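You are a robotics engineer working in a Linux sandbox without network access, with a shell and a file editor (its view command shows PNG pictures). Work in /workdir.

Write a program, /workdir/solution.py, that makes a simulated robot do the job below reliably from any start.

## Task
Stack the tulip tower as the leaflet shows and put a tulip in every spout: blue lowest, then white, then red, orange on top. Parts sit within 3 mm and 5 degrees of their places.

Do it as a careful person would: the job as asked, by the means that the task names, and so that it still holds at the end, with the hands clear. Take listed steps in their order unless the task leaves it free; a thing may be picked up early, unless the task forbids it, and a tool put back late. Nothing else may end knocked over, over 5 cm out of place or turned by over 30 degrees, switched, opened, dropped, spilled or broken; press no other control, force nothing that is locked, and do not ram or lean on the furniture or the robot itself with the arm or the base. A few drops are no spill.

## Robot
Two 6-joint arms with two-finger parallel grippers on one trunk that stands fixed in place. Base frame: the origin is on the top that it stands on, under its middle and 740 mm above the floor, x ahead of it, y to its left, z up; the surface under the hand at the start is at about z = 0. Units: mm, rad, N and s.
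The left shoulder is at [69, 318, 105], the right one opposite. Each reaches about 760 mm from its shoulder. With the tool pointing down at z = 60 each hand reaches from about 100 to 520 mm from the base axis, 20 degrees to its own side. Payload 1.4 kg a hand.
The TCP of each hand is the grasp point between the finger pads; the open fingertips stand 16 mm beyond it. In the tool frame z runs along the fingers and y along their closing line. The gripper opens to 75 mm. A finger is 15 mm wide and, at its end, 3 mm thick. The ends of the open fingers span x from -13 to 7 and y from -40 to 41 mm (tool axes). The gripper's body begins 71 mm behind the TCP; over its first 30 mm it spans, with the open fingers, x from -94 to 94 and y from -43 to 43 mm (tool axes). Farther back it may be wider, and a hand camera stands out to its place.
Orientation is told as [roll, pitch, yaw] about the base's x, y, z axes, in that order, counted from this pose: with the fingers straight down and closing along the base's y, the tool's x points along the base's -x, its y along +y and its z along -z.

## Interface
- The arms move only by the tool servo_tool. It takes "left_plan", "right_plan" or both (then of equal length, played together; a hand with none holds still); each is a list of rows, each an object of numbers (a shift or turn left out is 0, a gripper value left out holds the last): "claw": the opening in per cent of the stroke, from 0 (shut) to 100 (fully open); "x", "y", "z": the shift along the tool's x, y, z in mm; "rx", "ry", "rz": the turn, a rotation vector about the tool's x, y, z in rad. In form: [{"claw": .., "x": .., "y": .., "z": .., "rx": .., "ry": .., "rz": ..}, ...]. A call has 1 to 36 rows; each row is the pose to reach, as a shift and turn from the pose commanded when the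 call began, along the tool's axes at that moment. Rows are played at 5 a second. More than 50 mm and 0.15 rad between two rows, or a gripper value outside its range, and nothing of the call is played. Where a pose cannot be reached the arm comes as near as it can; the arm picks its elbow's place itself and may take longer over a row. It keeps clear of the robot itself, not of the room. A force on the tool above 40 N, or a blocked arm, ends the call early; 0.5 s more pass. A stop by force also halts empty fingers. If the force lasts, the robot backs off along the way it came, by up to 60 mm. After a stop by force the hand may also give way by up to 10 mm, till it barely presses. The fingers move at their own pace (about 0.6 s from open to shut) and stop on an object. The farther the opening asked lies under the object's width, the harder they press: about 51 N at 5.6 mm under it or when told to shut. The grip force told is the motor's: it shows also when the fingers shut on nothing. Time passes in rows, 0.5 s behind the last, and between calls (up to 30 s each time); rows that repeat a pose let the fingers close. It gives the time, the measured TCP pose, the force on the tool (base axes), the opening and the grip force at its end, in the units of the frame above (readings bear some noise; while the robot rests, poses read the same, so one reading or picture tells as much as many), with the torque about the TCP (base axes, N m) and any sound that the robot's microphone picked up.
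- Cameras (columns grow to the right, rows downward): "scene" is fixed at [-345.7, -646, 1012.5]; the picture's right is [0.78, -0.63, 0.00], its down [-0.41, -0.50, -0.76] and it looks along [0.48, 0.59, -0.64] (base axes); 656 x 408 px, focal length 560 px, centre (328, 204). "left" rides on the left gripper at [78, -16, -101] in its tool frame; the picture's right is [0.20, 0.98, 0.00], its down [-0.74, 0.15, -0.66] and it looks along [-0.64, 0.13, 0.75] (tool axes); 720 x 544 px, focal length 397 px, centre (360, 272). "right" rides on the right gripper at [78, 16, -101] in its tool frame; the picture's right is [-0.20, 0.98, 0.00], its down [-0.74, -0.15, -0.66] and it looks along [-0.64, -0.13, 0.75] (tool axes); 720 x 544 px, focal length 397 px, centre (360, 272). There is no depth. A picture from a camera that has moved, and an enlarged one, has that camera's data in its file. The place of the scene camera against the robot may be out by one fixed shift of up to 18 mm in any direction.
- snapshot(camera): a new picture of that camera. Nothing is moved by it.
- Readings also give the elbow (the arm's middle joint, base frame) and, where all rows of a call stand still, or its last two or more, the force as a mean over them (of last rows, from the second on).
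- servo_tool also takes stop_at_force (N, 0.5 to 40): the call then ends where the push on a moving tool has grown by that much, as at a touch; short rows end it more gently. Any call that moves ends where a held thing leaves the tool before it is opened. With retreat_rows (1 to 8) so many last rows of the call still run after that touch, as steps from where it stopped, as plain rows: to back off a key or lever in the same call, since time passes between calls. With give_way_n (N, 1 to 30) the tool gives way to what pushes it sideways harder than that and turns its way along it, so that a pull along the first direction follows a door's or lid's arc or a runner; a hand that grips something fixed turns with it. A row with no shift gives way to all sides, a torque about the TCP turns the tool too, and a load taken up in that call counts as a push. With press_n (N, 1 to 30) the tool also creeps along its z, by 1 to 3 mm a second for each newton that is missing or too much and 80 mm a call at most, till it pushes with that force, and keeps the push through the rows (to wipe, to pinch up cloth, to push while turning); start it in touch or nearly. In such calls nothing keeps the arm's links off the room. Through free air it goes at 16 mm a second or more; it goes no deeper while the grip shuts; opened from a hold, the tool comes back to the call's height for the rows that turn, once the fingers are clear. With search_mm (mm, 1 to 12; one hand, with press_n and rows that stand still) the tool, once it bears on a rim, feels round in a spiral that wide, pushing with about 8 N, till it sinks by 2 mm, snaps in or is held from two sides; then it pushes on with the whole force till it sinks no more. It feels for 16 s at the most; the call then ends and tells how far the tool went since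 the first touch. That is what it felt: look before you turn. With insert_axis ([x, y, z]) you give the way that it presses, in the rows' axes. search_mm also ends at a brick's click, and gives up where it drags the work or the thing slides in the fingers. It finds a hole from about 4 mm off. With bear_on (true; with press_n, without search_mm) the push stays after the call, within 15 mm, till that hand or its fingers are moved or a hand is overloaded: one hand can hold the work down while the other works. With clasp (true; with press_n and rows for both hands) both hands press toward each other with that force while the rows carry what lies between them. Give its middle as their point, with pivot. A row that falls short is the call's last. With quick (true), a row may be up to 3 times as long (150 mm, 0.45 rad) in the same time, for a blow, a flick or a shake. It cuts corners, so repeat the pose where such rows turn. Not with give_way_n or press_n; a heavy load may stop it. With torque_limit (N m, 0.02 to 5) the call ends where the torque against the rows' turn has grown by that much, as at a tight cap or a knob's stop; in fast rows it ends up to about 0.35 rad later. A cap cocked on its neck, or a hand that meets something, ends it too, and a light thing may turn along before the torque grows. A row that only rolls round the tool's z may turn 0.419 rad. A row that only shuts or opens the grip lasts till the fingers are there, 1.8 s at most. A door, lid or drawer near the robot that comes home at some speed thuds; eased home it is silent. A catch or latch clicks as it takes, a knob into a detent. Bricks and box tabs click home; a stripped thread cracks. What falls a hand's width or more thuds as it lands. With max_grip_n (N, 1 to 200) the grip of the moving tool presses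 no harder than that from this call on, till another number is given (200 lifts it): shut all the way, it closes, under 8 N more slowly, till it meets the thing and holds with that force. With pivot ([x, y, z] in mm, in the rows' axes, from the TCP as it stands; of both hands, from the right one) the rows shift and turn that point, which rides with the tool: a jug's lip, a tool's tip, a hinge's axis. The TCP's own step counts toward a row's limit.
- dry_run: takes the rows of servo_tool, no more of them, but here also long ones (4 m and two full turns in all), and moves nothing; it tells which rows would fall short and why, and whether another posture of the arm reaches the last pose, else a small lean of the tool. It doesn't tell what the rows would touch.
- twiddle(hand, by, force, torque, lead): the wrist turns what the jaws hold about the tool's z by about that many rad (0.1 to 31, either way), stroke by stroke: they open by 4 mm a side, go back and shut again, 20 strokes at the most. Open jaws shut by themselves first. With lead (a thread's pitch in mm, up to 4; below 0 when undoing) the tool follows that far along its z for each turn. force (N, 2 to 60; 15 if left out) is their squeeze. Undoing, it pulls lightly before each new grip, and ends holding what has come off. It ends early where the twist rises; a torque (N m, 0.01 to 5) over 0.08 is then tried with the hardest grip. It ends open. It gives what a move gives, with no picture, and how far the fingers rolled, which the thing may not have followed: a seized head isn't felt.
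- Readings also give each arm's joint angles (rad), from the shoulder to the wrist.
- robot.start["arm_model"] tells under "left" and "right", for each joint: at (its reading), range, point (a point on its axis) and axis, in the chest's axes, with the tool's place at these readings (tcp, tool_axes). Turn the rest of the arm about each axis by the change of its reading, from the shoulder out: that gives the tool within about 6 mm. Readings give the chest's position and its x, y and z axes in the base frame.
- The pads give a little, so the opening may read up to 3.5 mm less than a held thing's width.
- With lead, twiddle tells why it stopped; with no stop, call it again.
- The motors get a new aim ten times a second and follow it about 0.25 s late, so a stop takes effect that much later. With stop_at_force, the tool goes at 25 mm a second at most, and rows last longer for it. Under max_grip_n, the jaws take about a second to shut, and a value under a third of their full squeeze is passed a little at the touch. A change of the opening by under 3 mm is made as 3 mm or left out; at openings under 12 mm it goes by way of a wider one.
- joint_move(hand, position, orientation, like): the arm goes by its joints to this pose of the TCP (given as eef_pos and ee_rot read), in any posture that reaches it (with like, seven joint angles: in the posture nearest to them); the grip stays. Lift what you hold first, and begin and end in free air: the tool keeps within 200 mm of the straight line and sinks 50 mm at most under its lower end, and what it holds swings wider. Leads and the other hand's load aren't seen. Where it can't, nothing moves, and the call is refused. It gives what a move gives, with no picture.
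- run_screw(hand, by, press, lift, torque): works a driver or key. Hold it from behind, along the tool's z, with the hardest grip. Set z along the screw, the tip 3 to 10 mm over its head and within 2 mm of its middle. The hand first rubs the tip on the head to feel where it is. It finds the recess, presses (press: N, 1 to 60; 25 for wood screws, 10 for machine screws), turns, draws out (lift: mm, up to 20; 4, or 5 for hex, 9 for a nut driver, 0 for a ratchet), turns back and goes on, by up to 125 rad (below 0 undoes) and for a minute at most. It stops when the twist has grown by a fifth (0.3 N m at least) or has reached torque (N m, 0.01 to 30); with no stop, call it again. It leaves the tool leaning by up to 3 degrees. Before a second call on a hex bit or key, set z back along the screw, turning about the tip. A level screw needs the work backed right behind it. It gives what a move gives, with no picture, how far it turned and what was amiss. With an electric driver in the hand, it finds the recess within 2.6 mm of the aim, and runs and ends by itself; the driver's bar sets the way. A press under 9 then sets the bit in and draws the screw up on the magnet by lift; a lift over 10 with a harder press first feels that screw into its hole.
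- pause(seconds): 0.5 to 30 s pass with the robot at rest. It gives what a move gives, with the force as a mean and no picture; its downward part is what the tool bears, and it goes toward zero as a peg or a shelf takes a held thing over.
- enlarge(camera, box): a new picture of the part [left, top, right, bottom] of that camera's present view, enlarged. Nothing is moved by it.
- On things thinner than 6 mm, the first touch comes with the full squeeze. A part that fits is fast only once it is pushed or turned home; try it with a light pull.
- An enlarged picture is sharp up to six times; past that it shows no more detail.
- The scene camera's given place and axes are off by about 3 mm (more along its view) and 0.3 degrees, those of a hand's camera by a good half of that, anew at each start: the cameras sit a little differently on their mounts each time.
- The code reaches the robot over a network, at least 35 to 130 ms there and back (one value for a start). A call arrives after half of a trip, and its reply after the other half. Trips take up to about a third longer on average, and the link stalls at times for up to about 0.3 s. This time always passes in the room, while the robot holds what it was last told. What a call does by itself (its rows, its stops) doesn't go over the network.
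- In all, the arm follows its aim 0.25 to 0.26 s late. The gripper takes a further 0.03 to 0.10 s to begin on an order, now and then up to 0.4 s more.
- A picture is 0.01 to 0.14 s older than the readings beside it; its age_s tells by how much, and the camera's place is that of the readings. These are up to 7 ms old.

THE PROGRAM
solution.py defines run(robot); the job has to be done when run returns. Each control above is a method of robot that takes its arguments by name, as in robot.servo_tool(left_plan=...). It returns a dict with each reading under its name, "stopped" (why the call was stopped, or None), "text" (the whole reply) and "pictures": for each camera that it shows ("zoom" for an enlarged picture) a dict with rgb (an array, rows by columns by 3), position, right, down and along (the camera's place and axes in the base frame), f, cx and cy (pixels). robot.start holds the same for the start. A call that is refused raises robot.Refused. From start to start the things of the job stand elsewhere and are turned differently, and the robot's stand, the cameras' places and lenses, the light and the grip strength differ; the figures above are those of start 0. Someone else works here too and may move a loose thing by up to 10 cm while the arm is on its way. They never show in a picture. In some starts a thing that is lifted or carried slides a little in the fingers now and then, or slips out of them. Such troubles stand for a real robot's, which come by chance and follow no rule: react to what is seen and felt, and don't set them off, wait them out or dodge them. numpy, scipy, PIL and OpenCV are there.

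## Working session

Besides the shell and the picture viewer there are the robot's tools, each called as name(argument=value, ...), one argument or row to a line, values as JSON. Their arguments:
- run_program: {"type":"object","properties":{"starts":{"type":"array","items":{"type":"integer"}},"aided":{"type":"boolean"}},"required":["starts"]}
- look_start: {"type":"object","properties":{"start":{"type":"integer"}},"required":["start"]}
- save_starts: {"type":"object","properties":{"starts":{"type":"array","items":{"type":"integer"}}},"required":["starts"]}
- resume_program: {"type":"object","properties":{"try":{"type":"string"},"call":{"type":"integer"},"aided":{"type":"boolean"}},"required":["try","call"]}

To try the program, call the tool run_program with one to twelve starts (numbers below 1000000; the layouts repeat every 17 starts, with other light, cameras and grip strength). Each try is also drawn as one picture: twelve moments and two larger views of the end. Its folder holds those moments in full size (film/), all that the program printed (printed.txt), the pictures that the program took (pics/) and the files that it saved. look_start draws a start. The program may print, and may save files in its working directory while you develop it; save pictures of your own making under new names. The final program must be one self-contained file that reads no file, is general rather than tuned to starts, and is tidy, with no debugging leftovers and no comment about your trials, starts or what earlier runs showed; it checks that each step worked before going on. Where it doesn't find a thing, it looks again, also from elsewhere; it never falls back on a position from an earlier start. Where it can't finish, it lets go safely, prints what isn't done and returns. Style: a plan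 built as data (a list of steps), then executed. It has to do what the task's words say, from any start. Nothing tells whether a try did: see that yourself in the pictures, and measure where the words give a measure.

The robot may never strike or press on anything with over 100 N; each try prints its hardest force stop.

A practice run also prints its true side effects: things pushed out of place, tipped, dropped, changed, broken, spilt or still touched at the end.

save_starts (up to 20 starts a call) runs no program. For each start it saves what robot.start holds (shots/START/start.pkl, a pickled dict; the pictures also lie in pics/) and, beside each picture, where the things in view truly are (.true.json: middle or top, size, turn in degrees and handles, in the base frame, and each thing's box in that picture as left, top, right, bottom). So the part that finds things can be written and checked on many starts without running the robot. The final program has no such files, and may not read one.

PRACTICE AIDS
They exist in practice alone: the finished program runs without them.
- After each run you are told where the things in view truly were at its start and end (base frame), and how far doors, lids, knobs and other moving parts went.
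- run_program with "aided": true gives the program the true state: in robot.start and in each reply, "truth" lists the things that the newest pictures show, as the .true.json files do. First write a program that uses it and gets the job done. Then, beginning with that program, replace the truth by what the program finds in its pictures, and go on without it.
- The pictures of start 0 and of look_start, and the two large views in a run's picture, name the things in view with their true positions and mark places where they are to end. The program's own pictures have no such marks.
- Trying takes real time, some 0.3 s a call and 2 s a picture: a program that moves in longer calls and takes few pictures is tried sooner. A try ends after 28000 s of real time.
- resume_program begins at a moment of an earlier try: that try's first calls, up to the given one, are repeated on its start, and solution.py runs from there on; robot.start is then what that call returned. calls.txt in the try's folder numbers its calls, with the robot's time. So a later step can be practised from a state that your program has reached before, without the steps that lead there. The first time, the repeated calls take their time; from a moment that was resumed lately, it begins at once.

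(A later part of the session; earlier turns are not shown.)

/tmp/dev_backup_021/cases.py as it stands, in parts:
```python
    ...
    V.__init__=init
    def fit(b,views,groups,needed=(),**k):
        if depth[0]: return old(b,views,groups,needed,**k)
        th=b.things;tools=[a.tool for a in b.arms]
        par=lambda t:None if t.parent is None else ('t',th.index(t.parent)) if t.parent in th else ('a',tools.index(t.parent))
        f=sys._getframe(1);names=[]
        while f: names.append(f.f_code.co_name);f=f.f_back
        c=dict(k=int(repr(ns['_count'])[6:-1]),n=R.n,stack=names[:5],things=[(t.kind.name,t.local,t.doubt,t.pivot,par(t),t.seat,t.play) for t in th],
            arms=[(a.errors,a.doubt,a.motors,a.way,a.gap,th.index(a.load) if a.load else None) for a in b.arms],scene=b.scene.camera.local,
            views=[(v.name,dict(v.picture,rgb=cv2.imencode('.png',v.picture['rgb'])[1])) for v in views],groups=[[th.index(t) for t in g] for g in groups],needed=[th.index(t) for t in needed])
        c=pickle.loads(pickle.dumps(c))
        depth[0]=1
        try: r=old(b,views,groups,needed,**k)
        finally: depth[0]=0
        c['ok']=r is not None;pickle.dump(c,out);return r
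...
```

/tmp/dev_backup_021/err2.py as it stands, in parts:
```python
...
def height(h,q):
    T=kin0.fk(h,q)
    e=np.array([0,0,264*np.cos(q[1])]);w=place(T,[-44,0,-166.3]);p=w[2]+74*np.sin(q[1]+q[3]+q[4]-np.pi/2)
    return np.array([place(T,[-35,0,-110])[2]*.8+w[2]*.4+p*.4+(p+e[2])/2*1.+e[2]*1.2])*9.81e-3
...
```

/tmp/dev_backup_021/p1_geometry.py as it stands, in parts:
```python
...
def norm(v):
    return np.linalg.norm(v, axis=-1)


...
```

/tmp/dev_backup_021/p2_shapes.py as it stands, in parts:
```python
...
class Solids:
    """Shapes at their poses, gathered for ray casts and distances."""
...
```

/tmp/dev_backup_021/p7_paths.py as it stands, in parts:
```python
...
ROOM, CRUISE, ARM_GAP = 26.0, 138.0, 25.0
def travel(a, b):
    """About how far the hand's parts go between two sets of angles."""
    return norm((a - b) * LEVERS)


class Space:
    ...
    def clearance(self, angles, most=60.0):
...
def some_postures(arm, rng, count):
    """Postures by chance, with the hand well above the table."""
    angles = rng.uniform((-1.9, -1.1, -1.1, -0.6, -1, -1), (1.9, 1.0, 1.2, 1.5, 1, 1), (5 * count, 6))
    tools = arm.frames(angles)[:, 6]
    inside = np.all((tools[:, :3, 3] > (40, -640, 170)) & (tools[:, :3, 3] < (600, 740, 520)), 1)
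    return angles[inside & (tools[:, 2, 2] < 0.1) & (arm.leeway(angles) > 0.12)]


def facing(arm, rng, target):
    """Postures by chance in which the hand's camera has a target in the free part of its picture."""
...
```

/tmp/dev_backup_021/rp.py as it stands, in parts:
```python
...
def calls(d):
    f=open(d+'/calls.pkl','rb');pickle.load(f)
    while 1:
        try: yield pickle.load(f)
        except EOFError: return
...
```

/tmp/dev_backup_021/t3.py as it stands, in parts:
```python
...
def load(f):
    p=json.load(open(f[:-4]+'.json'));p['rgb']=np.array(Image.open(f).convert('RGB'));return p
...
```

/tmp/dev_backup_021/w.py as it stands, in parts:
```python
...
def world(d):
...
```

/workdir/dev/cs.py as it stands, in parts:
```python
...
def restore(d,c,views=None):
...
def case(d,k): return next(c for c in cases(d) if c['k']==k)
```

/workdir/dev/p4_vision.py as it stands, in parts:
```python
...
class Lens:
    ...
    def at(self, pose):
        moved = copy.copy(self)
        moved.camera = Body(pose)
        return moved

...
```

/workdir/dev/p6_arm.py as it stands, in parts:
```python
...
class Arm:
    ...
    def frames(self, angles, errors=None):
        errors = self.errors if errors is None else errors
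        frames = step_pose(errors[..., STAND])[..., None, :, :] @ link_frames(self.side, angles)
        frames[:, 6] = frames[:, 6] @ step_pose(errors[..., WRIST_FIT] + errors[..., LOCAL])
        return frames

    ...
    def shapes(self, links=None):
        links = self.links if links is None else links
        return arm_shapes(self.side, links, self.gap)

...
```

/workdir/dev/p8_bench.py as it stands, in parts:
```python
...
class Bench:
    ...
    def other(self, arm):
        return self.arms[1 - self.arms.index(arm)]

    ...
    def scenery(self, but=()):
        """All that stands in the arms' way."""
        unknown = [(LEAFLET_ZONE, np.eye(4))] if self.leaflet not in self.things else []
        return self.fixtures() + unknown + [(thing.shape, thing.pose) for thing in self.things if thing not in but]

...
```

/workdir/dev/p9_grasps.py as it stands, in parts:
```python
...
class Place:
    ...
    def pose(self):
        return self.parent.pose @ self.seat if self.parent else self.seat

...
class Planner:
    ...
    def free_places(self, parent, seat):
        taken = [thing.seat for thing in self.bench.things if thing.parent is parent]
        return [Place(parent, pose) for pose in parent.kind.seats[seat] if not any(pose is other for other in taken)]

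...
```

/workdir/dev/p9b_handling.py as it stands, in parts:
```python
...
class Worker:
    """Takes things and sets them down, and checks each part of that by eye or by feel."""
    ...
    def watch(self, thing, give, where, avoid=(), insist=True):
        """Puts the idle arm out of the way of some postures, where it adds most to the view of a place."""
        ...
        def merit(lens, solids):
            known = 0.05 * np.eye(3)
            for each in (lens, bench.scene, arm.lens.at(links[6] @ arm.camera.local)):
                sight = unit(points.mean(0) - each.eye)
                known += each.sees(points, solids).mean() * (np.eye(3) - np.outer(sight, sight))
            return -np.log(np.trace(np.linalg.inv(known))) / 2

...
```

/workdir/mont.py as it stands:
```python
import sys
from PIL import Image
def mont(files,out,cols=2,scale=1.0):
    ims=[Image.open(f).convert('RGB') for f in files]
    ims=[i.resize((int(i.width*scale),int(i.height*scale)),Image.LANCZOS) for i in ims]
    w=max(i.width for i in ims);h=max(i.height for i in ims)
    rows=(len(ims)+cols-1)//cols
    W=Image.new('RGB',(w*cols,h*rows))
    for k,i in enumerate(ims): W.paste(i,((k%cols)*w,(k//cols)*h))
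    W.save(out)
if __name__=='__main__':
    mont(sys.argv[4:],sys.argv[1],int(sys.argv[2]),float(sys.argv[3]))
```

View /workdir/runs/022_start67/film.png

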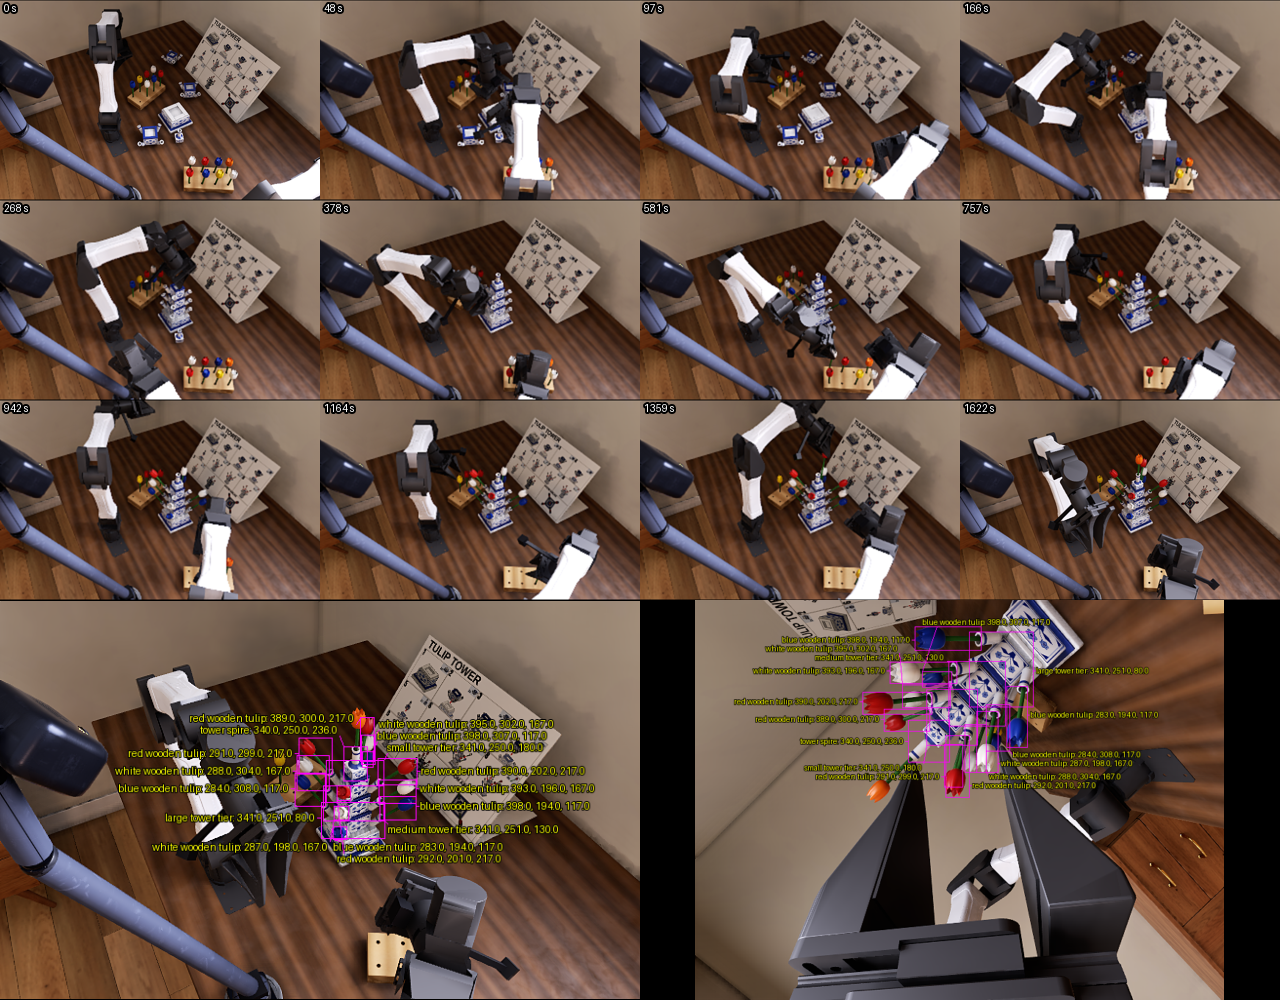

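```bash
cd /workdir/runs/022_start67; grep -n "ITEM\|TROUBLE\|recognise\|REJ\|AUDIT\|END" dev.log | cut -c1-150 | head -90; grep " fit " dev.log | head -24 | cut -c1-200
```

```text
1:  recognise scene [660. 285.] 0.58 ('leaflet', array([548.5, 303. ,  -3. ]), 3) 0.2s
2:  recognise scene [300. 465.] 0.61 ('holder', array([284.1, 430.5,  -0. ]), 0) 0.8s
3:  recognise scene [300. -60.] 0.47 ('holder', array([285.5, -64.8,  -0. ]), 0) 0.4s
4:  recognise scene [180. 195.] 0.79 ('large tier', array([182.4, 197.2,  -0. ]), 0) 1.4s
5:  recognise scene [315. 195.] 0.64 ('plinth', array([327. , 241.6,  -0. ]), 0) 1.1s
6:  recognise scene [465. 345.] 0.76 ('medium tier', array([461.8, 341.9,  -0. ]), 0) 0.9s
7:  recognise scene [525. 600.] 0.71 ('small tier', array([511.7, 591.8,  -0. ]), 0) 0.5s
8:  recognise scene [285. 135.] 0.71 ('spire', array([286.2, 140.9,   0. ]), 0) 0.3s
21:ITEM large tier right 50 1+2 plinth call 49 cpu 39 real 145
33:ITEM medium tier left 20 0+0 large tier call 91 cpu 48 real 234
45:ITEM small tier left 30 0+0 medium tier call 124 cpu 55 real 303
59:ITEM spire left 0 2+1 None call 158 cpu 65 real 377
69:ITEM spire left 32 0+4 small tier call 188 cpu 73 real 448
81:ITEM blue tulip right 50 3+1 large tier call 220 cpu 83 real 529
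95:ITEM blue tulip left 50 3+1 large tier call 261 cpu 94 real 631
109:ITEM blue tulip left 20 0+1 large tier call 297 cpu 104 real 727
121:ITEM blue tulip left 20 1+1 large tier call 323 cpu 113 real 819
133:ITEM white tulip left 60 3+2 medium tier call 353 cpu 125 real 935
147:ITEM white tulip left 30 2+2 medium tier call 393 cpu 136 real 1061
161:ITEM white tulip left 30 2+1 medium tier call 424 cpu 148 real 1155
176:  fit 94 REJECTED
178:  fit 95 REJECTED
180:  fit 96 REJECTED
182:  fit 97 REJECTED
184:  fit 98 REJECTED
186:  fit 99 REJECTED
191:TROUBLE 480 a white tulip is missing
192:ITEM white tulip left 60 6+2 medium tier call 480 cpu 179 real 1333
210:ITEM red tulip left 30 0+1 small tier call 532 cpu 201 real 1501
224:ITEM red tulip right 20 0+0 small tier call 566 cpu 237 real 1654
239:  fit 127 REJECTED
241:  fit 128 REJECTED
243:  fit 129 REJECTED
245:  fit 130 REJECTED
247:  fit 131 REJECTED
249:  fit 132 REJECTED
251:  fit 133 REJECTED
256:  fit 137 REJECTED
258:  fit 138 REJECTED
259:TROUBLE 629 a red tulip is missing
261:  fit 139 REJECTED
263:  fit 140 REJECTED
265:  fit 141 REJECTED
267:  fit 142 REJECTED
269:  fit 143 REJECTED
271:  fit 144 REJECTED
274:  fit 146 REJECTED
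276:  fit 147 REJECTED
278:  fit 148 REJECTED
282:TROUBLE 658 a red tulip is missing
284:  fit 152 REJECTED
286:  fit 153 REJECTED
288:  fit 154 REJECTED
290:  fit 155 REJECTED
292:  fit 156 REJECTED
294:  fit 157 REJECTED
296:  fit 158 REJECTED
298:  fit 159 REJECTED
300:  fit 160 REJECTED
302:  fit 161 REJECTED
303:TROUBLE 677 a red tulip is missing
305:  fit 162 REJECTED
307:  fit 163 REJECTED
309:  fit 164 REJECTED
311:  fit 165 REJECTED
313:  fit 166 REJECTED
319:TROUBLE 691 a red tulip is missing
321:  fit 172 REJECTED
323:  fit 173 REJECTED
325:  fit 174 REJECTED
327:  fit 175 REJECTED
329:  fit 176 REJECTED
331:  fit 177 REJECTED
334:  fit 179 REJECTED
336:  fit 180 REJECTED
342:TROUBLE 715 a red tulip is missing
344:  fit 186 REJECTED
351:  fit 192 REJECTED
354:  fit 194 REJECTED
356:  fit 195 REJECTED
358:  fit 196 REJECTED
360:  fit 197 REJECTED
361:TROUBLE 736 a red tulip is missing
362:ITEM red tulip left 70 6+4 small tier call 736 cpu 396 real 2372
376:ITEM red tulip left 60 2+3 small tier call 773 cpu 405 real 2489
391:  fit 212 REJECTED
393:  fit 213 REJECTED
395:  fit 214 REJECTED
397:  fit 215 REJECTED
399:  fit 216 REJECTED
  fit 0 call 19 l:0.72/551 | tulip:0.09/75 | l [-10.7 -10.4  -1.2] [-2.2  0.6 -1.8] 0.3s 
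  fit 1 call 22 l:0.73/282 |  | l [ 4.6 -1.7  0.6] [ 0.2 -0.4 -0. ] 0.3s 
  fit 2 call 25 l:0.73/435 |  0.4s 
  fit 3 call 28 r:0.68/819 | tulip:0.10/47 | r [-12.4  -1.5  -3. ] [ 0.2  0.  -0.6] 0.5s 
  fit 4 call 31 r:0.65/712 | tulip:0.14/48 | r [-1.  -0.4 -2.4] [-0.3  0.   0.1] 0.5s 
  fit 5 call 34 r:0.75/840 | tulip:0.33/64 | r [-3.7  2.3  0.5] [ 0.3 -0.1  0.1] 0.4s 
  fit 6 call 38 l:0.79/654 |  | l [-0.1 -3.3 -0. ] [-0.3 -0.5 -0. ] 0.3s 
  fit 7 call 39 l:0.79/593 s:0.73/704 | holde:0.78/159 tulip:0.06/97 0.4s 
  fit 8 call 43 r:0.65/371 |  | r [ 4.4 -2.5  4.8] [ 0.2 -0.5 -0.2] 0.2s 
  fit 9 call 44 r:0.66/382 s:0.79/342 | holde:0.75/173 0.4s 
  fit 10 call 48 r:0.74/837 | tulip:0.27/52 | r [1.  1.9 2.4] [ 0.3 -0.6  0.1] 0.4s 
  fit 11 call 49 r:0.70/578 s:0.83/620 | holde:0.67/132 0.4s 
  fit 12 call 55 r:0.78/780 | large:0.67/47 | r [-0.1 -3.3 -3.6] [-0.7  0.1  0.2] | large [-0.7 -0.1 -0. ] [ 0.  -0.  -0.1] 0.3s 
  fit 13 call 57 r:0.77/734 | large:0.64/57 0.3s 
  fit 14 call 59 r:0.76/485 | large:0.52/69 0.3s 
  fit 15 call 70 r:0.68/487 l:0.66/704 s:0.78/457 | plint:0.61/203 large:0.69/760 | large [-0.1  0.8 -0. ] [ 0.  -0.1 -0.4] | plint [ 0.9  0.6 -0.1] [-0.   0.   0.2] 1.1s 
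  fit 16 call 74 r:0.69/472 l:0.66/696 s:0.78/469 | plint:0.63/203 large:0.69/765 1.1s 
  fit 17 call 86 r:0.68/501 l:0.67/708 s:0.78/456 | plint:0.63/199 large:0.69/767 1.0s 
  fit 18 call 91 r:0.78/547 l:0.67/519 s:0.79/296 | large:0.70/287 0.8s 
  fit 19 call 97 l:0.77/284 | mediu:0.77/284 0.1s 
  fit 20 call 99 l:0.76/304 | mediu:0.76/304 0.1s 
  fit 21 call 101 l:0.72/299 | mediu:0.72/299 0.1s 
  fit 22 call 110 l:0.79/644 r:0.76/737 s:0.82/761 | large:0.75/217 mediu:0.77/863 1.1s 
  fit 23 call 114 l:0.79/639 r:0.75/640 s:0.83/802 | large:0.76/228 mediu:0.76/868 1.1s 
```

```bash
cd /workdir/dev; python - <<'EOF'
import pickle,numpy as np
W=pickle.load(open('../runs/022_start67/world.pkl','rb'))
for n,p,par,s in W['things']: print(n,p[:3,3].round(),par)
EOF
sed -n 174,192p ../runs/022_start67/dev.log | cut -c1-260; python /workdir/mont.py /tmp/a.png 2 0.9 ../runs/022_start67/fits/007_*.jpg ../runs/022_start67/fits/009_*.jpg
```

```text
leaflet [552. 304.  -1.] None
holder [286. 433.  -0.] None
holder [288. -66.  -0.] None
large tier [184. 197.  -0.] None
plinth [331. 242.  -0.] None
medium tier [466. 344.   0.] None
small tier [517. 595.   0.] None
spire [289. 141.   0.] None
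red tulip [359. 436.   8.] 1
blue tulip [316. 420.   8.] 1
white tulip [272. 404.   8.] 1
white tulip [343. 479.   8.] 1
red tulip [299. 463.   8.] 1
yellow tulip [256. 447.   9.] 1
blue tulip [213. 431.   9.] 1
yellow tulip [295. -98.   8.] 2
blue tulip [256. -74.   9.] 2
red tulip [217. -50.   8.] 2
orange tulip [358. -82.   8.] 2
blue tulip [319. -58.   8.] 2
red tulip [280. -35.   8.] 2
white tulip [241. -11.   9.] 2
   after True [ 0.7 -0.9  3.9]
  fit 94 call 463 l:0.42/681 | tulip:0.09/88 tulip:0.09/80 tulip:0.15/62 tulip:0.07/88 tulip:0.13/63 0.3s 
  fit 94 REJECTED
  fit 95 call 464 l:0.42/682 | tulip:0.09/87 tulip:0.10/80 tulip:0.16/62 tulip:0.07/90 tulip:0.14/65 0.3s 
  fit 95 REJECTED
  fit 96 call 465 l:0.41/679 | tulip:0.09/87 tulip:0.09/80 tulip:0.16/62 tulip:0.07/90 tulip:0.13/63 0.3s 
  fit 96 REJECTED
  fit 97 call 468 l:0.51/513 | tulip:0.11/70 tulip:0.09/89 tulip:0.22/60 0.3s 
  fit 97 REJECTED
  fit 98 call 469 l:0.51/513 | tulip:0.11/70 tulip:0.09/89 tulip:0.22/60 0.3s 
  fit 98 REJECTED
  fit 99 call 472 r:0.49/431 | tulip:0.16/59 tulip:0.13/86 0.3s 
  fit 99 REJECTED
  fit 100 call 475 r:0.55/845 |  0.6s 
  fit 101 call 476 r:0.58/641 s:0.48/408 | holde:0.69/157 tulip:0.19/166 tulip:0.17/161 tulip:0.12/112 0.5s 
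  fit 102 call 479 r:0.68/665 |  0.7s 
  fit 103 call 480 r:0.85/512 s:0.82/490 | holde:0.75/162 0.4s 
TROUBLE 480 a white tulip is missing
ITEM white tulip left 60 6+2 medium tier call 480 cpu 179 real 1333
```

View /tmp/a.png

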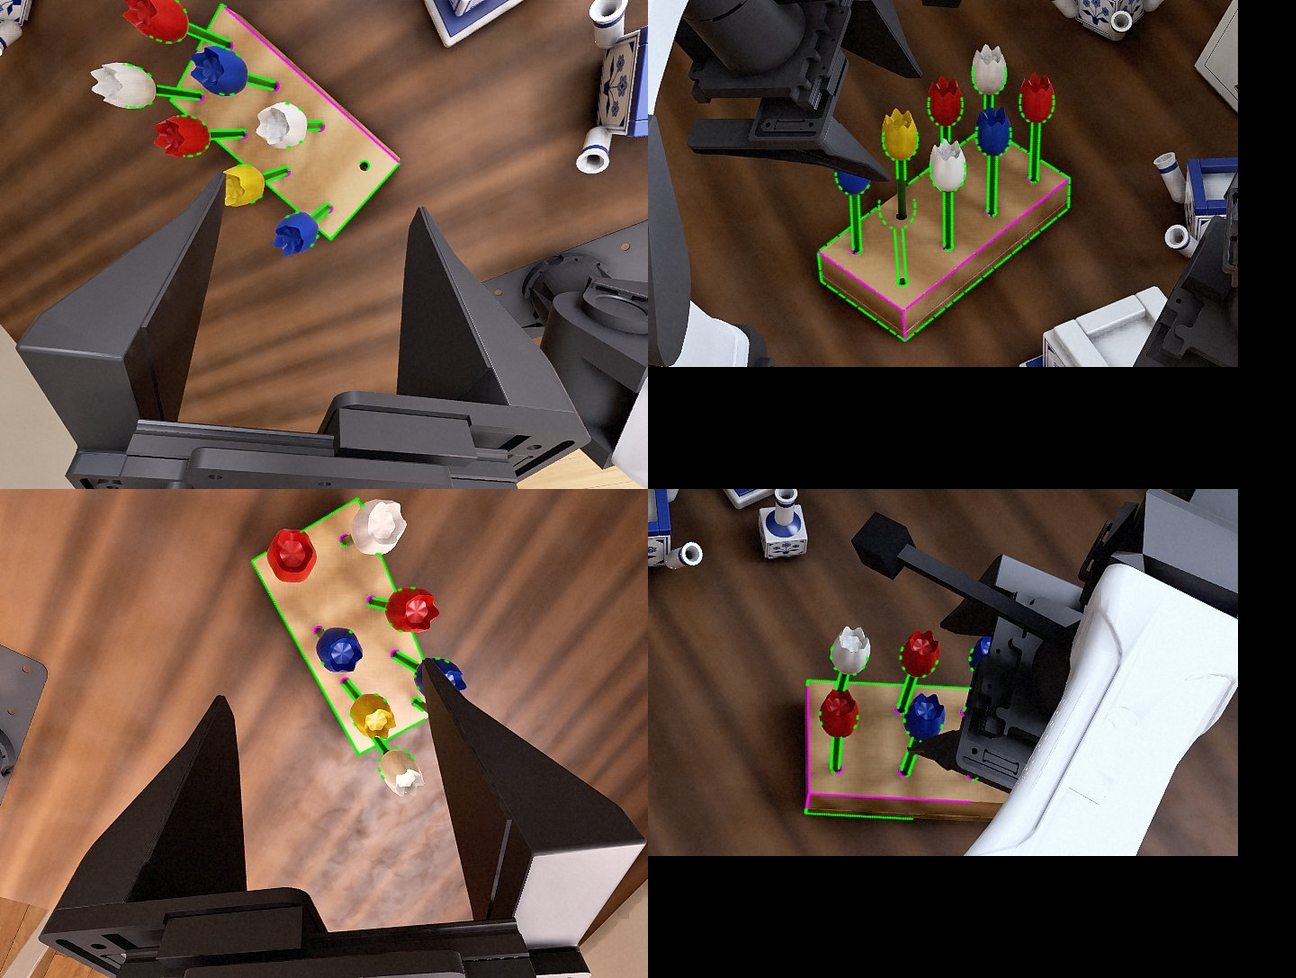

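```bash
cd /workdir/dev; export OMP_NUM_THREADS=1 OPENBLAS_NUM_THREADS=1; cat rp.py; (python cases.py ../runs/022_start67 ../runs/022_start0 ../runs/022_start27 > /tmp/c1.txt 2>&1 &) ; (python cases.py ../runs/022_start47 ../runs/022_start38 ../runs/022_start28 > /tmp/c2.txt 2>&1 &) ; cd ../runs; grep -B14 -A22 TROUBLE 022_start47/dev.log | cut -c1-230; grep -B8 -A16 TROUBLE 022_start0/dev.log | cut -c1-230
```

```text
"""replay helper: from rp import *; R=Replay(dir)"""
import pickle,cv2,numpy as np,os,sys
class End(BaseException): pass
class Replay:
    class Refused(Exception): pass
    def __init__(s,d,stop=None,strict=True):
        s.f=open(d+'/calls.pkl','rb');s.start=pickle.load(s.f);s.n=0;s.stop=stop;s.strict=strict
    def __getattr__(s,name):
        def call(**kw):
            if s.stop and s.n>=s.stop: raise End()
            try: nm,k,r=pickle.load(s.f)
            except EOFError: raise End()
            if nm!=name: print('DIVERGED at',s.n+1,nm,name);raise End()
            if k is None: raise s.Refused(r)
            s.n+=1;s.last=r
            r['pictures']={c:dict(p,rgb=cv2.imdecode(p['rgb'],1)) for c,p in r['pictures'].items()}
            return r
        return call
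def calls(d):
    f=open(d+'/calls.pkl','rb');pickle.load(f)
    while 1:
        try: yield pickle.load(f)
        except EOFError: return
def load(d,path=None):
    """namespace of the program as it was run"""
    ns={'__name__':'__main__'};src=path or d+'/solution.py'
    exec(compile(open(src).read(),src,'exec'),ns);ns['Recorder']=lambda r:r
    return ns
   misfit [12.9 20.7  3. ]
  fit 95 call 491 r:0.79/640 l:0.00/0 s:0.84/479 | mediu:0.78/80 white:0.79/104 | white [ 0.5  0.1 -1. ] [-0.2  4.   0.6] 0.9s 
   misfit [ 8.8 36.5  4.2]
  fit 96 call 502 r:0.77/551 l:0.00/0 s:0.85/480 | mediu:0.74/63 white:0.78/103 | white [ 0.1 -0.   0. ] [-0.2  2.4  0.3] 0.8s 
   misfit [ 3.5 37.1  4.4]
  fit 97 call 513 r:0.76/516 l:0.00/0 s:0.84/474 | mediu:0.74/58 white:0.78/101 | white [ 0.2 -0.   0.4] [-0.1  1.5  0.2] 0.8s 
   misfit [ 1.9 36.5  4.6]
  fit 98 call 524 r:0.76/493 l:0.00/0 s:0.84/473 | mediu:0.72/54 white:0.79/99 | white [-0.2 -0.   0.2] [-0.1  1.   0.1] 0.9s 
   misfit [ 0.4 36.1  4.8]
   stage [ 6.4 22.8  1.1]
  fit 99 call 537 r:0.67/463 l:0.00/0 s:0.85/516 | mediu:0.74/45 white:0.69/90 | white [ 1.6  0.1 -2.9] [-0.5  6.8 -2. ] 0.6s 
   misfit [13.6 20.4  1.9]
  fit 100 call 541 r:0.61/412 l:0.00/0 s:0.86/544 | mediu:0.74/46 white:0.67/83 | white [ 0.3  0.3 -3.1] [-0.1  6.9 -0.3] 0.7s 
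   misfit [14.6 19.9  1.5]
TROUBLE 542 the white tulip doesn't go home
ITEM white tulip right 58 0+0 medium tier call 542 cpu 155 real 1463
  fit 101 call 547 r:0.65/391 l:0.00/0 s:0.85/590 | mediu:0.74/68 white:0.75/79 | white [ 0.   0.2 -1.7] [0.2 4.7 0.8] 0.7s 
   misfit [10.4 52.6  4.5]
  fit 102 call 552 r:0.65/387 l:0.00/0 s:0.85/605 | mediu:0.75/68 white:0.76/78 | white [-0.4  0.1 -0.6] [0.  2.9 0.5] 0.6s 
   misfit [ 8.8 46.6  3.8]
  fit 103 call 556 r:0.65/373 l:0.00/0 s:0.85/599 | mediu:0.76/68 white:0.77/78 | white [-0.2 -0.   0.1] [-0.   1.8  0.3] 0.7s 
   misfit [ 3.3 34.4  1.9]
  fit 104 call 567 r:0.64/468 l:0.00/0 s:0.85/595 | mediu:0.74/68 white:0.78/76 | white [-0.1 -0.1  0.3] [-0.   1.2  0.2] 0.6s 
   misfit [ 2.2 36.7  2.4]
  fit 105 call 578 r:0.64/350 l:0.00/0 s:0.85/596 | mediu:0.76/67 white:0.78/76 | white [-0.1 -0.1  0.3] [-0.   0.8  0.1] 0.7s 
   misfit [ 1.2 35.3  2.9]
  fit 106 call 589 r:0.65/472 l:0.00/0 s:0.85/600 | mediu:0.72/68 white:0.77/76 | white [-0.2 -0.1  0.4] [-0.   0.7  0.1] 0.6s 
   misfit [ 1.9 35.1  1.6]
   stage [ 2.9 20.5  0.6]
  fit 107 call 602 r:0.61/341 l:0.00/0 s:0.85/588 | mediu:0.76/68 white:0.74/57 0.7s 
   misfit [4.1 1.8 1.6]
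  fit 108 call 606 r:0.61/348 l:0.00/0 s:0.85/588 | mediu:0.73/68 white:0.77/57 | mediu [0.6 0.8 0.1] [-0.6 -0.  -0.1] 0.6s 
   misfit [4.1 0.8 1.2]
  fit 109 call 610 r:0.66/407 l:0.00/0 s:0.84/596 | mediu:0.75/66 white:0.78/76 0.6s 
   misfit [ 6.3 39.3  1.8]
  fit 110 call 619 r:0.65/440 l:0.00/0 s:0.84/591 | mediu:0.74/67 white:0.78/76 0.6s 
   misfit [ 0.5 35.5  1.3]
  fit 7 call 37 l:0.53/242 s:0.76/802 | holde:0.63/131 tulip:0.07/178 | holde [-0.6  0.6 -0. ] [-0.   0.   0.7] 0.4s 
  fit 8 call 40 r:0.64/818 | white:0.14/52 | r [-2.6 -1.9 -1.7] [ 0.5 -0.5 -0.3] 0.5s 
  fit 9 call 41 r:0.77/694 s:0.80/103 | holde:0.72/116 | holde [ 0.9 -0.1  0. ] [-0.  -0.   0.4] 0.4s 
ITEM spire left 24 1+0 None call 41 cpu 39 real 140
  fit 10 call 47 l:0.80/721 | spire:0.68/86 0.3s 
  fit 11 call 49 l:0.79/613 | spire:0.64/80 0.3s 
  fit 12 call 51 l:0.76/527 | spire:0.62/81 0.3s 
STOPPED 53 stopped in row 9 (left hand): the held thing left the tool; the commanded pose is now the measured one
TROUBLE 56 the left arm stopped: stopped in row 9 (left hand): the held thing left the tool; the commanded pose is now the measured one
ITEM spire left 24 0+0 None call 56 cpu 41 real 165
  fit 13 call 63 l:0.29/315 r:0.68/997 s:0.77/574 | spire:0.30/694 | l [ -1.1  -4.8 -10.2] [-1.1  0.4 -0.1] | r [ 0.4 -0.2 -4.2] [-0.6  0.   0.6] 0.7s 
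  fit 13 call 63 l:0.68/318 r:0.78/1002 s:0.81/597 |  | l [-0.8 -1.  -3.3] [-0.1 -0.4 -0. ] | r [ 0.2 -0.1 -2.6] [-1.  -0.1  0.6] 2.0s WIDER
   misfit [ 3.2 -0.8  1.6]
  fit 14 call 68 l:0.67/318 r:0.79/956 s:0.81/598 |  0.7s 
   misfit [ 5.2 14.4  1.2]
  fit 15 call 73 l:0.68/318 r:0.79/1024 s:0.81/605 |  0.7s 
   misfit [ 4.1 -1.6  0.6]
  fit 16 call 78 l:0.72/322 r:0.80/785 s:0.82/588 | spire:0.68/503 | spire [-2.6 -4.8 -0.5] [ 0.  -0.   0.6] 0.5s 
   after True [ 5.5 -0.5  0.1]
ITEM large tier left 20 0+0 plinth call 78 cpu 53 real 222
  fit 17 call 85 l:0.69/520 | large:0.66/82 0.2s 
  fit 18 call 87 l:0.71/513 | large:0.66/86 0.2s 
  fit 19 call 89 l:0.72/399 | large:0.65/84 0.2s 
  fit 20 call 98 l:0.69/548 r:0.76/547 s:0.82/492 | plint:0.66/162 large:0.77/856 | r [ 2.9 -0.3 -0.7] [0.2 0.2 0.3] | large [ 0.1  1.  -0. ] [-0.2  0.1 -0.4] | plint [ 1.  -0.2  0. ] [-0.  -0.   0.3] 1.1s 
   misfit [ 2.4 28.   0.5]
```

```bash
cd /workdir/dev; export OMP_NUM_THREADS=1 OPENBLAS_NUM_THREADS=1; python - <<'EOF'
from rp import *
for n,(name,kw,r) in enumerate(calls('../runs/022_start0'),1):
    if 50<=n<=76 and name not in('enlarge','snapshot'): print(n,name,len(kw.get('left_plan',[])),len(kw.get('right_plan',[])),{k:v for k,v in kw.items() if 'plan' not in k and name=='servo_tool'},(kw.get('left_plan') or [{}])[-1].get('claw'),r.get('left_finger_gap'),r.get('left_gripper_force'),r.get('left_eef_pos'),r.get('stopped'))
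    if n>76: break
EOF
grep -n -B32 "fit 95 " ../runs/022_start47/dev.log | cut -c1-200; python /workdir/mont.py /tmp/a.png 3 0.6 ../runs/022_start47/fits/090_*.jpg ../runs/022_start47/fits/099_*.jpg
```

```text
50 servo_tool 11 0 {} None 53.0 0.1 [327.2, 260.0, 27.9] None
52 servo_tool 2 0 {'max_grip_n': 45} 0.0 32.3 44.6 [327.1, 259.7, 27.9] None
53 servo_tool 9 0 {} None 15.0 43.0 [326.9, 260.0, 48.9] stopped in row 9 (left hand): the held thing left the tool; the commanded pose is now the measured one
54 joint_move 0 0 {} None 15.0 42.6 [326.7, 259.6, 48.8] None
55 pause 0 0 {} None 15.0 43.0 [326.7, 259.6, 48.8] None
56 servo_tool 5 0 {} None 15.0 42.7 [326.8, 258.8, 48.6] None
57 dry_run 23 0 {} None None None None None
58 servo_tool 30 0 {} None 15.0 42.9 [247.2, 604.5, 50.1] None
59 dry_run 0 14 {} None None None None None
60 servo_tool 0 18 {} None 15.0 43.0 [247.1, 604.6, 50.3] None
64 dry_run 4 0 {} None None None None None
65 servo_tool 8 0 {} None 15.0 42.7 [243.2, 601.6, 66.8] None
69 servo_tool 6 0 {} None 15.0 43.1 [244.7, 602.6, 57.2] None
70 servo_tool 7 0 {} None 15.0 42.8 [244.2, 601.9, 50.5] None
74 servo_tool 2 0 {'max_grip_n': 45} 71.06666666666666 53.0 0.1 [243.9, 602.3, 50.6] None
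75 servo_tool 16 0 {} None 53.0 0.1 [235.9, 587.6, 127.3] None
151-   misfit [ 0.3 36.5  0.2]
152-   stage [ 1.1 17.8  0. ]
153-  fit 81 call 412 r:0.75/499 l:0.78/446 s:0.83/632 | mediu:0.75/171 white:0.83/208 1.2s 
154-   misfit [ 0.6 -0.5  0.3]
155-  fit 82 call 417 r:0.72/457 l:0.78/422 s:0.84/629 | white:0.81/231 | white [-0.7  0.4 -0.5] [ 0.4 -0.2 -0.3] 1.2s 
156-   after True [ 1.2 -0.9  3.9]
157-ITEM white tulip right 20 2+0 medium tier call 417 cpu 133 real 1123
158-  fit 83 call 422 r:0.80/235 | holde:0.77/76 | holde [ 0.1 -1.   0. ] [-0.  -0.  -0.1] 0.2s 
159-  fit 84 call 424 r:0.81/278 | holde:0.80/92 0.2s 
160-  fit 85 call 432 r:0.78/678 l:0.00/0 s:0.83/450 | mediu:0.75/104 white:0.75/111 | white [0.9 0.3 2. ] [ 0.1 -0.2 -0. ] 0.9s 
161-   misfit [ 0.6 47.1  0.2]
162-  fit 86 call 436 r:0.80/695 l:0.00/0 s:0.83/439 | mediu:0.76/107 white:0.79/112 | white [-0.7 -0.2  1.2] [-0.2  0.3  0. ] 0.9s 
163-   misfit [ 1.7 36.   0.4]
164-   stage [ 1.4 19.   0.1]
165-  fit 87 call 449 r:0.81/656 l:0.00/0 s:0.83/426 | mediu:0.78/97 white:0.74/70 | white [-0.1 -0.   1.2] [ 0.3 -1.3 -0.1] 1.0s 
166-   misfit [ 4.  -0.7  1.6]
167-  fit 88 call 453 r:0.81/648 l:0.00/0 s:0.83/426 | mediu:0.78/97 white:0.77/63 | white [ 0.5 -0.   1.2] [ 0.2 -1.8 -0.1] 1.0s 
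168-   misfit [ 6.  -3.1  2.4]
169-  fit 89 call 457 r:0.79/667 l:0.00/0 s:0.83/447 | mediu:0.77/101 white:0.76/111 | white [-0.6 -0.2  1.6] [-0.5  2.7  0.1] 1.0s 
170-   misfit [ 1.6 37.7  2.1]
171-   stage [ 0.8 22.3  0.1]
172-  fit 90 call 470 r:0.79/645 l:0.00/0 s:0.83/422 | mediu:0.78/96 white:0.79/79 0.9s 
173-   misfit [9.8 2.4 1.9]
174-  fit 91 call 474 r:0.80/637 l:0.00/0 s:0.83/411 | mediu:0.77/93 white:0.78/75 0.9s 
175-   misfit [9.9 0.4 1.8]
176-  fit 92 call 478 r:0.80/693 l:0.00/0 s:0.83/424 | mediu:0.77/100 white:0.78/113 | white [ 0.  -0.  -0.1] [-0.2  1.4  0.1] 0.9s 
177-   misfit [ 1.  37.7  0.9]
178-   stage [ 3.  22.5  0.3]
179-  fit 93 call 483 r:0.80/670 l:0.00/0 s:0.83/423 | mediu:0.76/80 white:0.78/114 | white [ 2.8  0.2 -3.1] [ 0.6  6.8 -1.1] 0.8s 
180-   misfit [12.3 20.7  2.2]
181-  fit 94 call 487 r:0.79/672 l:0.00/0 s:0.82/423 | mediu:0.76/77 white:0.77/112 | white [ 1.5  0.3 -2.8] [-0.   8.2 -0.2] 0.8s 
182-   misfit [12.9 20.7  3. ]
183:  fit 95 call 491 r:0.79/640 l:0.00/0 s:0.84/479 | mediu:0.78/80 white:0.79/104 | white [ 0.5  0.1 -1. ] [-0.2  4.   0.6] 0.9s 
```

View /tmp/a.png

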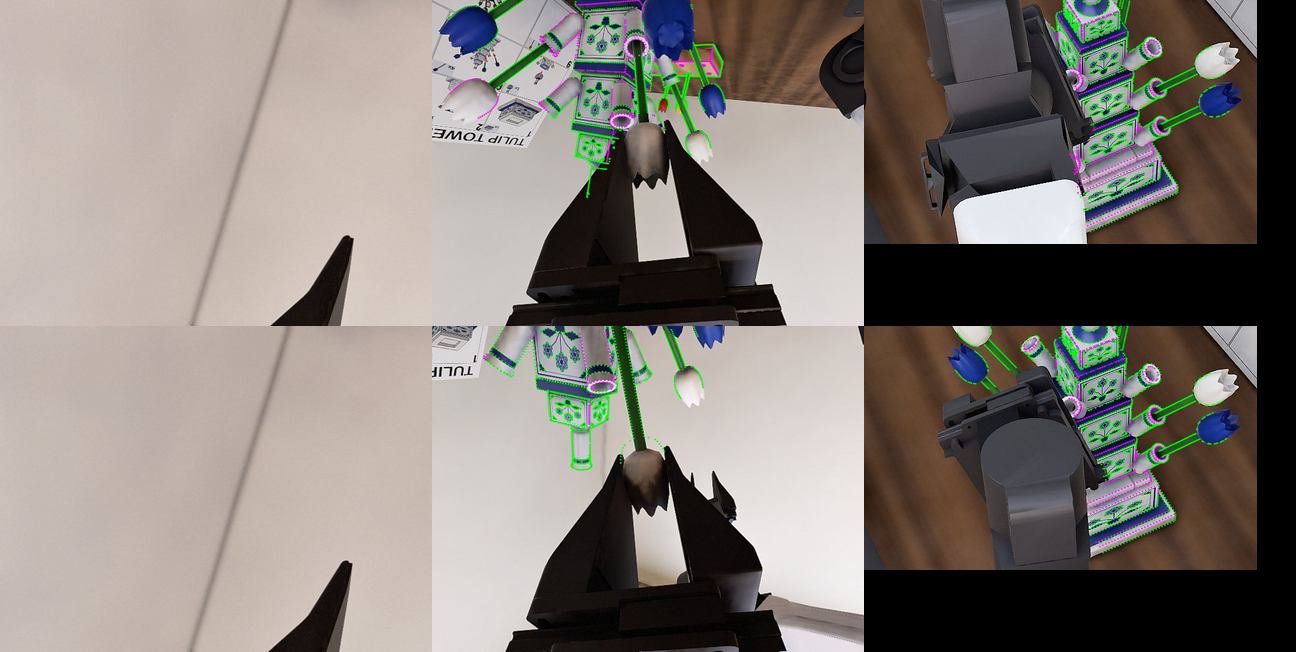

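```bash
cd /workdir/dev; export OMP_NUM_THREADS=1 OPENBLAS_NUM_THREADS=1; sleep 420; ls -la ../runs/022_*/cases.pkl; cat /tmp/c1.txt /tmp/c2.txt; cat > g6.py <<'EOF'
from cs import *
import sys
d='../runs/022_start47';c=case(d,85);b,views,groups,needed=restore(d,c)
th,par=needed;arm=[a for a in b.arms if a.load][0];W=Worker(b)
where=min(W.planner.free_places(par,'spout'),key=lambda p:norm(p.pose[:3,3]-th.pose[:3,3]))
access,=W.planner.options(th,where,arm);print(access.cost,where.pose[:3,3],b.other(arm).angles,b.other(arm).tool.pose[:3,3])
def station(arm, merit, targets=(), avoid=(), company=None, insist=True):
    self=b
    space = self.space(arm, avoid)
    options = [facing(arm, self.rng, target) for target in targets];print('facing',len(options[0]))
    options = np.r_[[arm.angles], self.rng.permutation(np.concatenate([np.zeros((0, 6))] + options))[:N],some_postures(arm, self.rng, 40 if options else 300)]
    room = np.minimum(space.clearance(options) - ROOM, space.height(options) - CRUISE) - arm.spare
    options = options[room >= min(5, room.max())];print('roomy',len(options))
    rest = self.scenery() + (company or self.other(arm).shapes())
    merits = np.array([merit(arm.lens.at(links[6] @ arm.camera.local), Solids(rest + arm.shapes(links))) for links in arm.frames(options)])
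    away = travel(options, arm.angles)
    print('now',merits[0],'sorted',np.sort(merits)[::-1][:12],away[np.argsort(-merits)][:12].round())
    for k in np.argsort(-merits)[:4]: print((arm.frames(options[k])[0,6]@arm.camera.local)[:3,3],options[k])
b.station=station
for N in (400,400,400,4000): W.watch(th,access,where)
EOF
python g6.py
```

```text
-rw-r--r-- 1 agent agent 0 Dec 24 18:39 ../runs/022_start47/cases.pkl
-rw-r--r-- 1 agent agent 0 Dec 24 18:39 ../runs/022_start67/cases.pkl
Traceback (most recent call last):
  File "/workdir/dev/cases.py", line 27, in <module>
    try: ns['run'](R)
         ~~~~~~~~~^^^
  File "/workdir/runs/022_start67/solution.py", line 2255, in run
    try: _run(Recorder(robot))
         ~~~~^^^^^^^^^^^^^^^^^
  File "/workdir/runs/022_start67/solution.py", line 2156, in run
    if job.survey():
       ~~~~~~~~~~^^
  File "/workdir/runs/022_start67/solution.py", line 2118, in survey
    return self.persist(self.bench.survey, lambda: self.bench.surveyed)
           ~~~~~~~~~~~~^^^^^^^^^^^^^^^^^^^^^^^^^^^^^^^^^^^^^^^^^^^^^^^^
  File "/workdir/runs/022_start67/solution.py", line 2110, in persist
    action()
    ~~~~~~^^
  File "/workdir/runs/022_start67/solution.py", line 2251, in _dev_survey
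    try: _survey(self)
         ~~~~~~~^^^^^^
  File "/workdir/runs/022_start67/solution.py", line 1625, in survey
    if len(list(itertools.islice(filter(None, views), 3))) < 2:
           ~~~~^^^^^^^^^^^^^^^^^^^^^^^^^^^^^^^^^^^^^^^^^^
  File "/workdir/runs/022_start67/solution.py", line 1624, in <genexpr>
    views = (self.inspect(arm, thing, shun) for thing in (china * 6)[:6])
             ~~~~~~~~~~~~^^^^^^^^^^^^^^^^^^
  File "/workdir/runs/022_start67/solution.py", line 1522, in inspect
    return self.orient(arm)
           ~~~~~~~~~~~^^^^^
  File "/workdir/runs/022_start67/solution.py", line 1509, in orient
    return view if self.fit([view], [things], (), WIDER * (1 if self.surveyed else 2)) else None
                   ~~~~~~~~^^^^^^^^^^^^^^^^^^^^^^^^^^^^^^^^^^^^^^^^^^^^^^^^^^^^^^^^^^^
TypeError: fit() takes from 3 to 4 positional arguments but 5 were given
Traceback (most recent call last):
  File "/workdir/dev/cases.py", line 27, in <module>
    try: ns['run'](R)
         ~~~~~~~~~^^^
  File "/workdir/runs/022_start47/solution.py", line 2255, in run
    try: _run(Recorder(robot))
         ~~~~^^^^^^^^^^^^^^^^^
  File "/workdir/runs/022_start47/solution.py", line 2156, in run
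    if job.survey():
       ~~~~~~~~~~^^
  File "/workdir/runs/022_start47/solution.py", line 2118, in survey
    return self.persist(self.bench.survey, lambda: self.bench.surveyed)
           ~~~~~~~~~~~~^^^^^^^^^^^^^^^^^^^^^^^^^^^^^^^^^^^^^^^^^^^^^^^^
  File "/workdir/runs/022_start47/solution.py", line 2110, in persist
    action()
    ~~~~~~^^
  File "/workdir/runs/022_start47/solution.py", line 2251, in _dev_survey
    try: _survey(self)
         ~~~~~~~^^^^^^
  File "/workdir/runs/022_start47/solution.py", line 1625, in survey
    if len(list(itertools.islice(filter(None, views), 3))) < 2:
           ~~~~^^^^^^^^^^^^^^^^^^^^^^^^^^^^^^^^^^^^^^^^^^
  File "/workdir/runs/022_start47/solution.py", line 1624, in <genexpr>
    views = (self.inspect(arm, thing, shun) for thing in (china * 6)[:6])
             ~~~~~~~~~~~~^^^^^^^^^^^^^^^^^^
  File "/workdir/runs/022_start47/solution.py", line 1522, in inspect
    return self.orient(arm)
           ~~~~~~~~~~~^^^^^
  File "/workdir/runs/022_start47/solution.py", line 1509, in orient
    return view if self.fit([view], [things], (), WIDER * (1 if self.surveyed else 2)) else None
                   ~~~~~~~~^^^^^^^^^^^^^^^^^^^^^^^^^^^^^^^^^^^^^^^^^^^^^^^^^^^^^^^^^^^
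TypeError: fit() takes from 3 to 4 positional arguments but 5 were givenTraceback (most recent call last):
  File "/workdir/dev/g6.py", line 3, in <module>
    d='../runs/022_start47';c=case(d,85);b,views,groups,needed=restore(d,c)
                              ~~~~^^^^^^
  File "/workdir/dev/cs.py", line 24, in case
    def case(d,k): return next(c for c in cases(d) if c['k']==k)
                          ~~~~^^^^^^^^^^^^^^^^^^^^^^^^^^^^^^^^^^
StopIteration
```

```bash
cd /workdir/dev; export OMP_NUM_THREADS=1 OPENBLAS_NUM_THREADS=1; sed -i 's/needed=(),\*\*k)/needed=(),*k)/; s/needed,\*\*k)/needed,*k)/g' cases.py; (python cases.py ../runs/022_start67 ../runs/022_start0 ../runs/022_start27 > /tmp/c1.txt 2>&1 &) ; (python cases.py ../runs/022_start47 ../runs/022_start38 ../runs/022_start28 > /tmp/c2.txt 2>&1 &) ; sleep 30; cat /tmp/c?.txt; sleep 200; python g6.py
```

```text
0.10320279328712569 [254.21 159.53 122.14] [ 0.55 -0.64 -0.07  1.22  0.54 -0.49] [177.16 448.32 374.91]
facing 36
roomy 15
now -1.1970540625594381 sorted [-1.2 -1.2 -1.2 -1.2 -1.2 -1.2 -1.2 -1.2 -1.2 -1.2 -1.2 -1.2] [  0. 456. 560. 480. 307. 533. 543. 416. 361. 584. 364. 237.]
[157.17 322.77 351.51] [ 0.55 -0.64 -0.07  1.22  0.54 -0.49]
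[111.49 476.13 237.7 ] [ 1.06 -0.86  0.76  0.15  0.03  0.46]
[102.43 490.92 374.66] [ 1.77 -0.05 -0.4   1.38 -0.36 -0.48]
[295.41 592.37 253.76] [ 0.98  0.4  -0.57  1.07  0.54 -0.54]
facing 45
roomy 12
now -1.1970540625594381 sorted [-1.2 -1.2 -1.2 -1.2 -1.2 -1.2 -1.2 -1.2 -1.2 -1.2 -1.2 -1.2] [  0. 254. 407. 391.  97. 373. 332. 535. 394. 469. 290. 235.]
[157.17 322.77 351.51] [ 0.55 -0.64 -0.07  1.22  0.54 -0.49]
[151.15 360.98 303.88] [ 0.79 -0.29 -0.    1.39 -0.34  0.16]
[160.74 428.38 213.11] [ 0.79 -0.83  0.69  0.57 -0.57  0.74]
[216.69 235.87 408.33] [ 0.37 -0.53  0.15  0.25 -0.99 -0.79]
facing 61
roomy 17
now -1.1970540625594381 sorted [-1.2 -1.2 -1.2 -1.2 -1.2 -1.2 -1.2 -1.2 -1.2 -1.2 -1.2 -1.2] [  0. 369. 409. 405. 329. 530. 494. 325. 455. 562. 461. 405.]
[157.17 322.77 351.51] [ 0.55 -0.64 -0.07  1.22  0.54 -0.49]
[329.03 429.2  266.37] [ 0.29  0.12 -0.19  0.95 -0.04  0.63]
[430.77 569.74 342.88] [ 0.66  0.04  0.    0.02  0.94 -0.9 ]
[169.4  308.73 343.68] [-0.43 -0.67  0.13  0.86  0.79  0.34]
facing 40
roomy 15
now -1.1970540625594381 sorted [-1.2 -1.2 -1.2 -1.2 -1.2 -1.2 -1.2 -1.2 -1.2 -1.2 -1.2 -1.2] [  0. 535. 455. 360. 419. 459. 392. 196. 315. 506. 440. 445.]
[157.17 322.77 351.51] [ 0.55 -0.64 -0.07  1.22  0.54 -0.49]
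[112.91 453.55 205.7 ] [ 1.52 -0.21  0.41  0.89 -0.96  0.21]
[311.9  275.67 347.56] [-0.22  0.1  -0.54  1.21  0.96 -0.06]
[180.4  442.72 299.95] [ 1.2  -0.18 -0.01  1.08 -0.4  -0.2 ]
```

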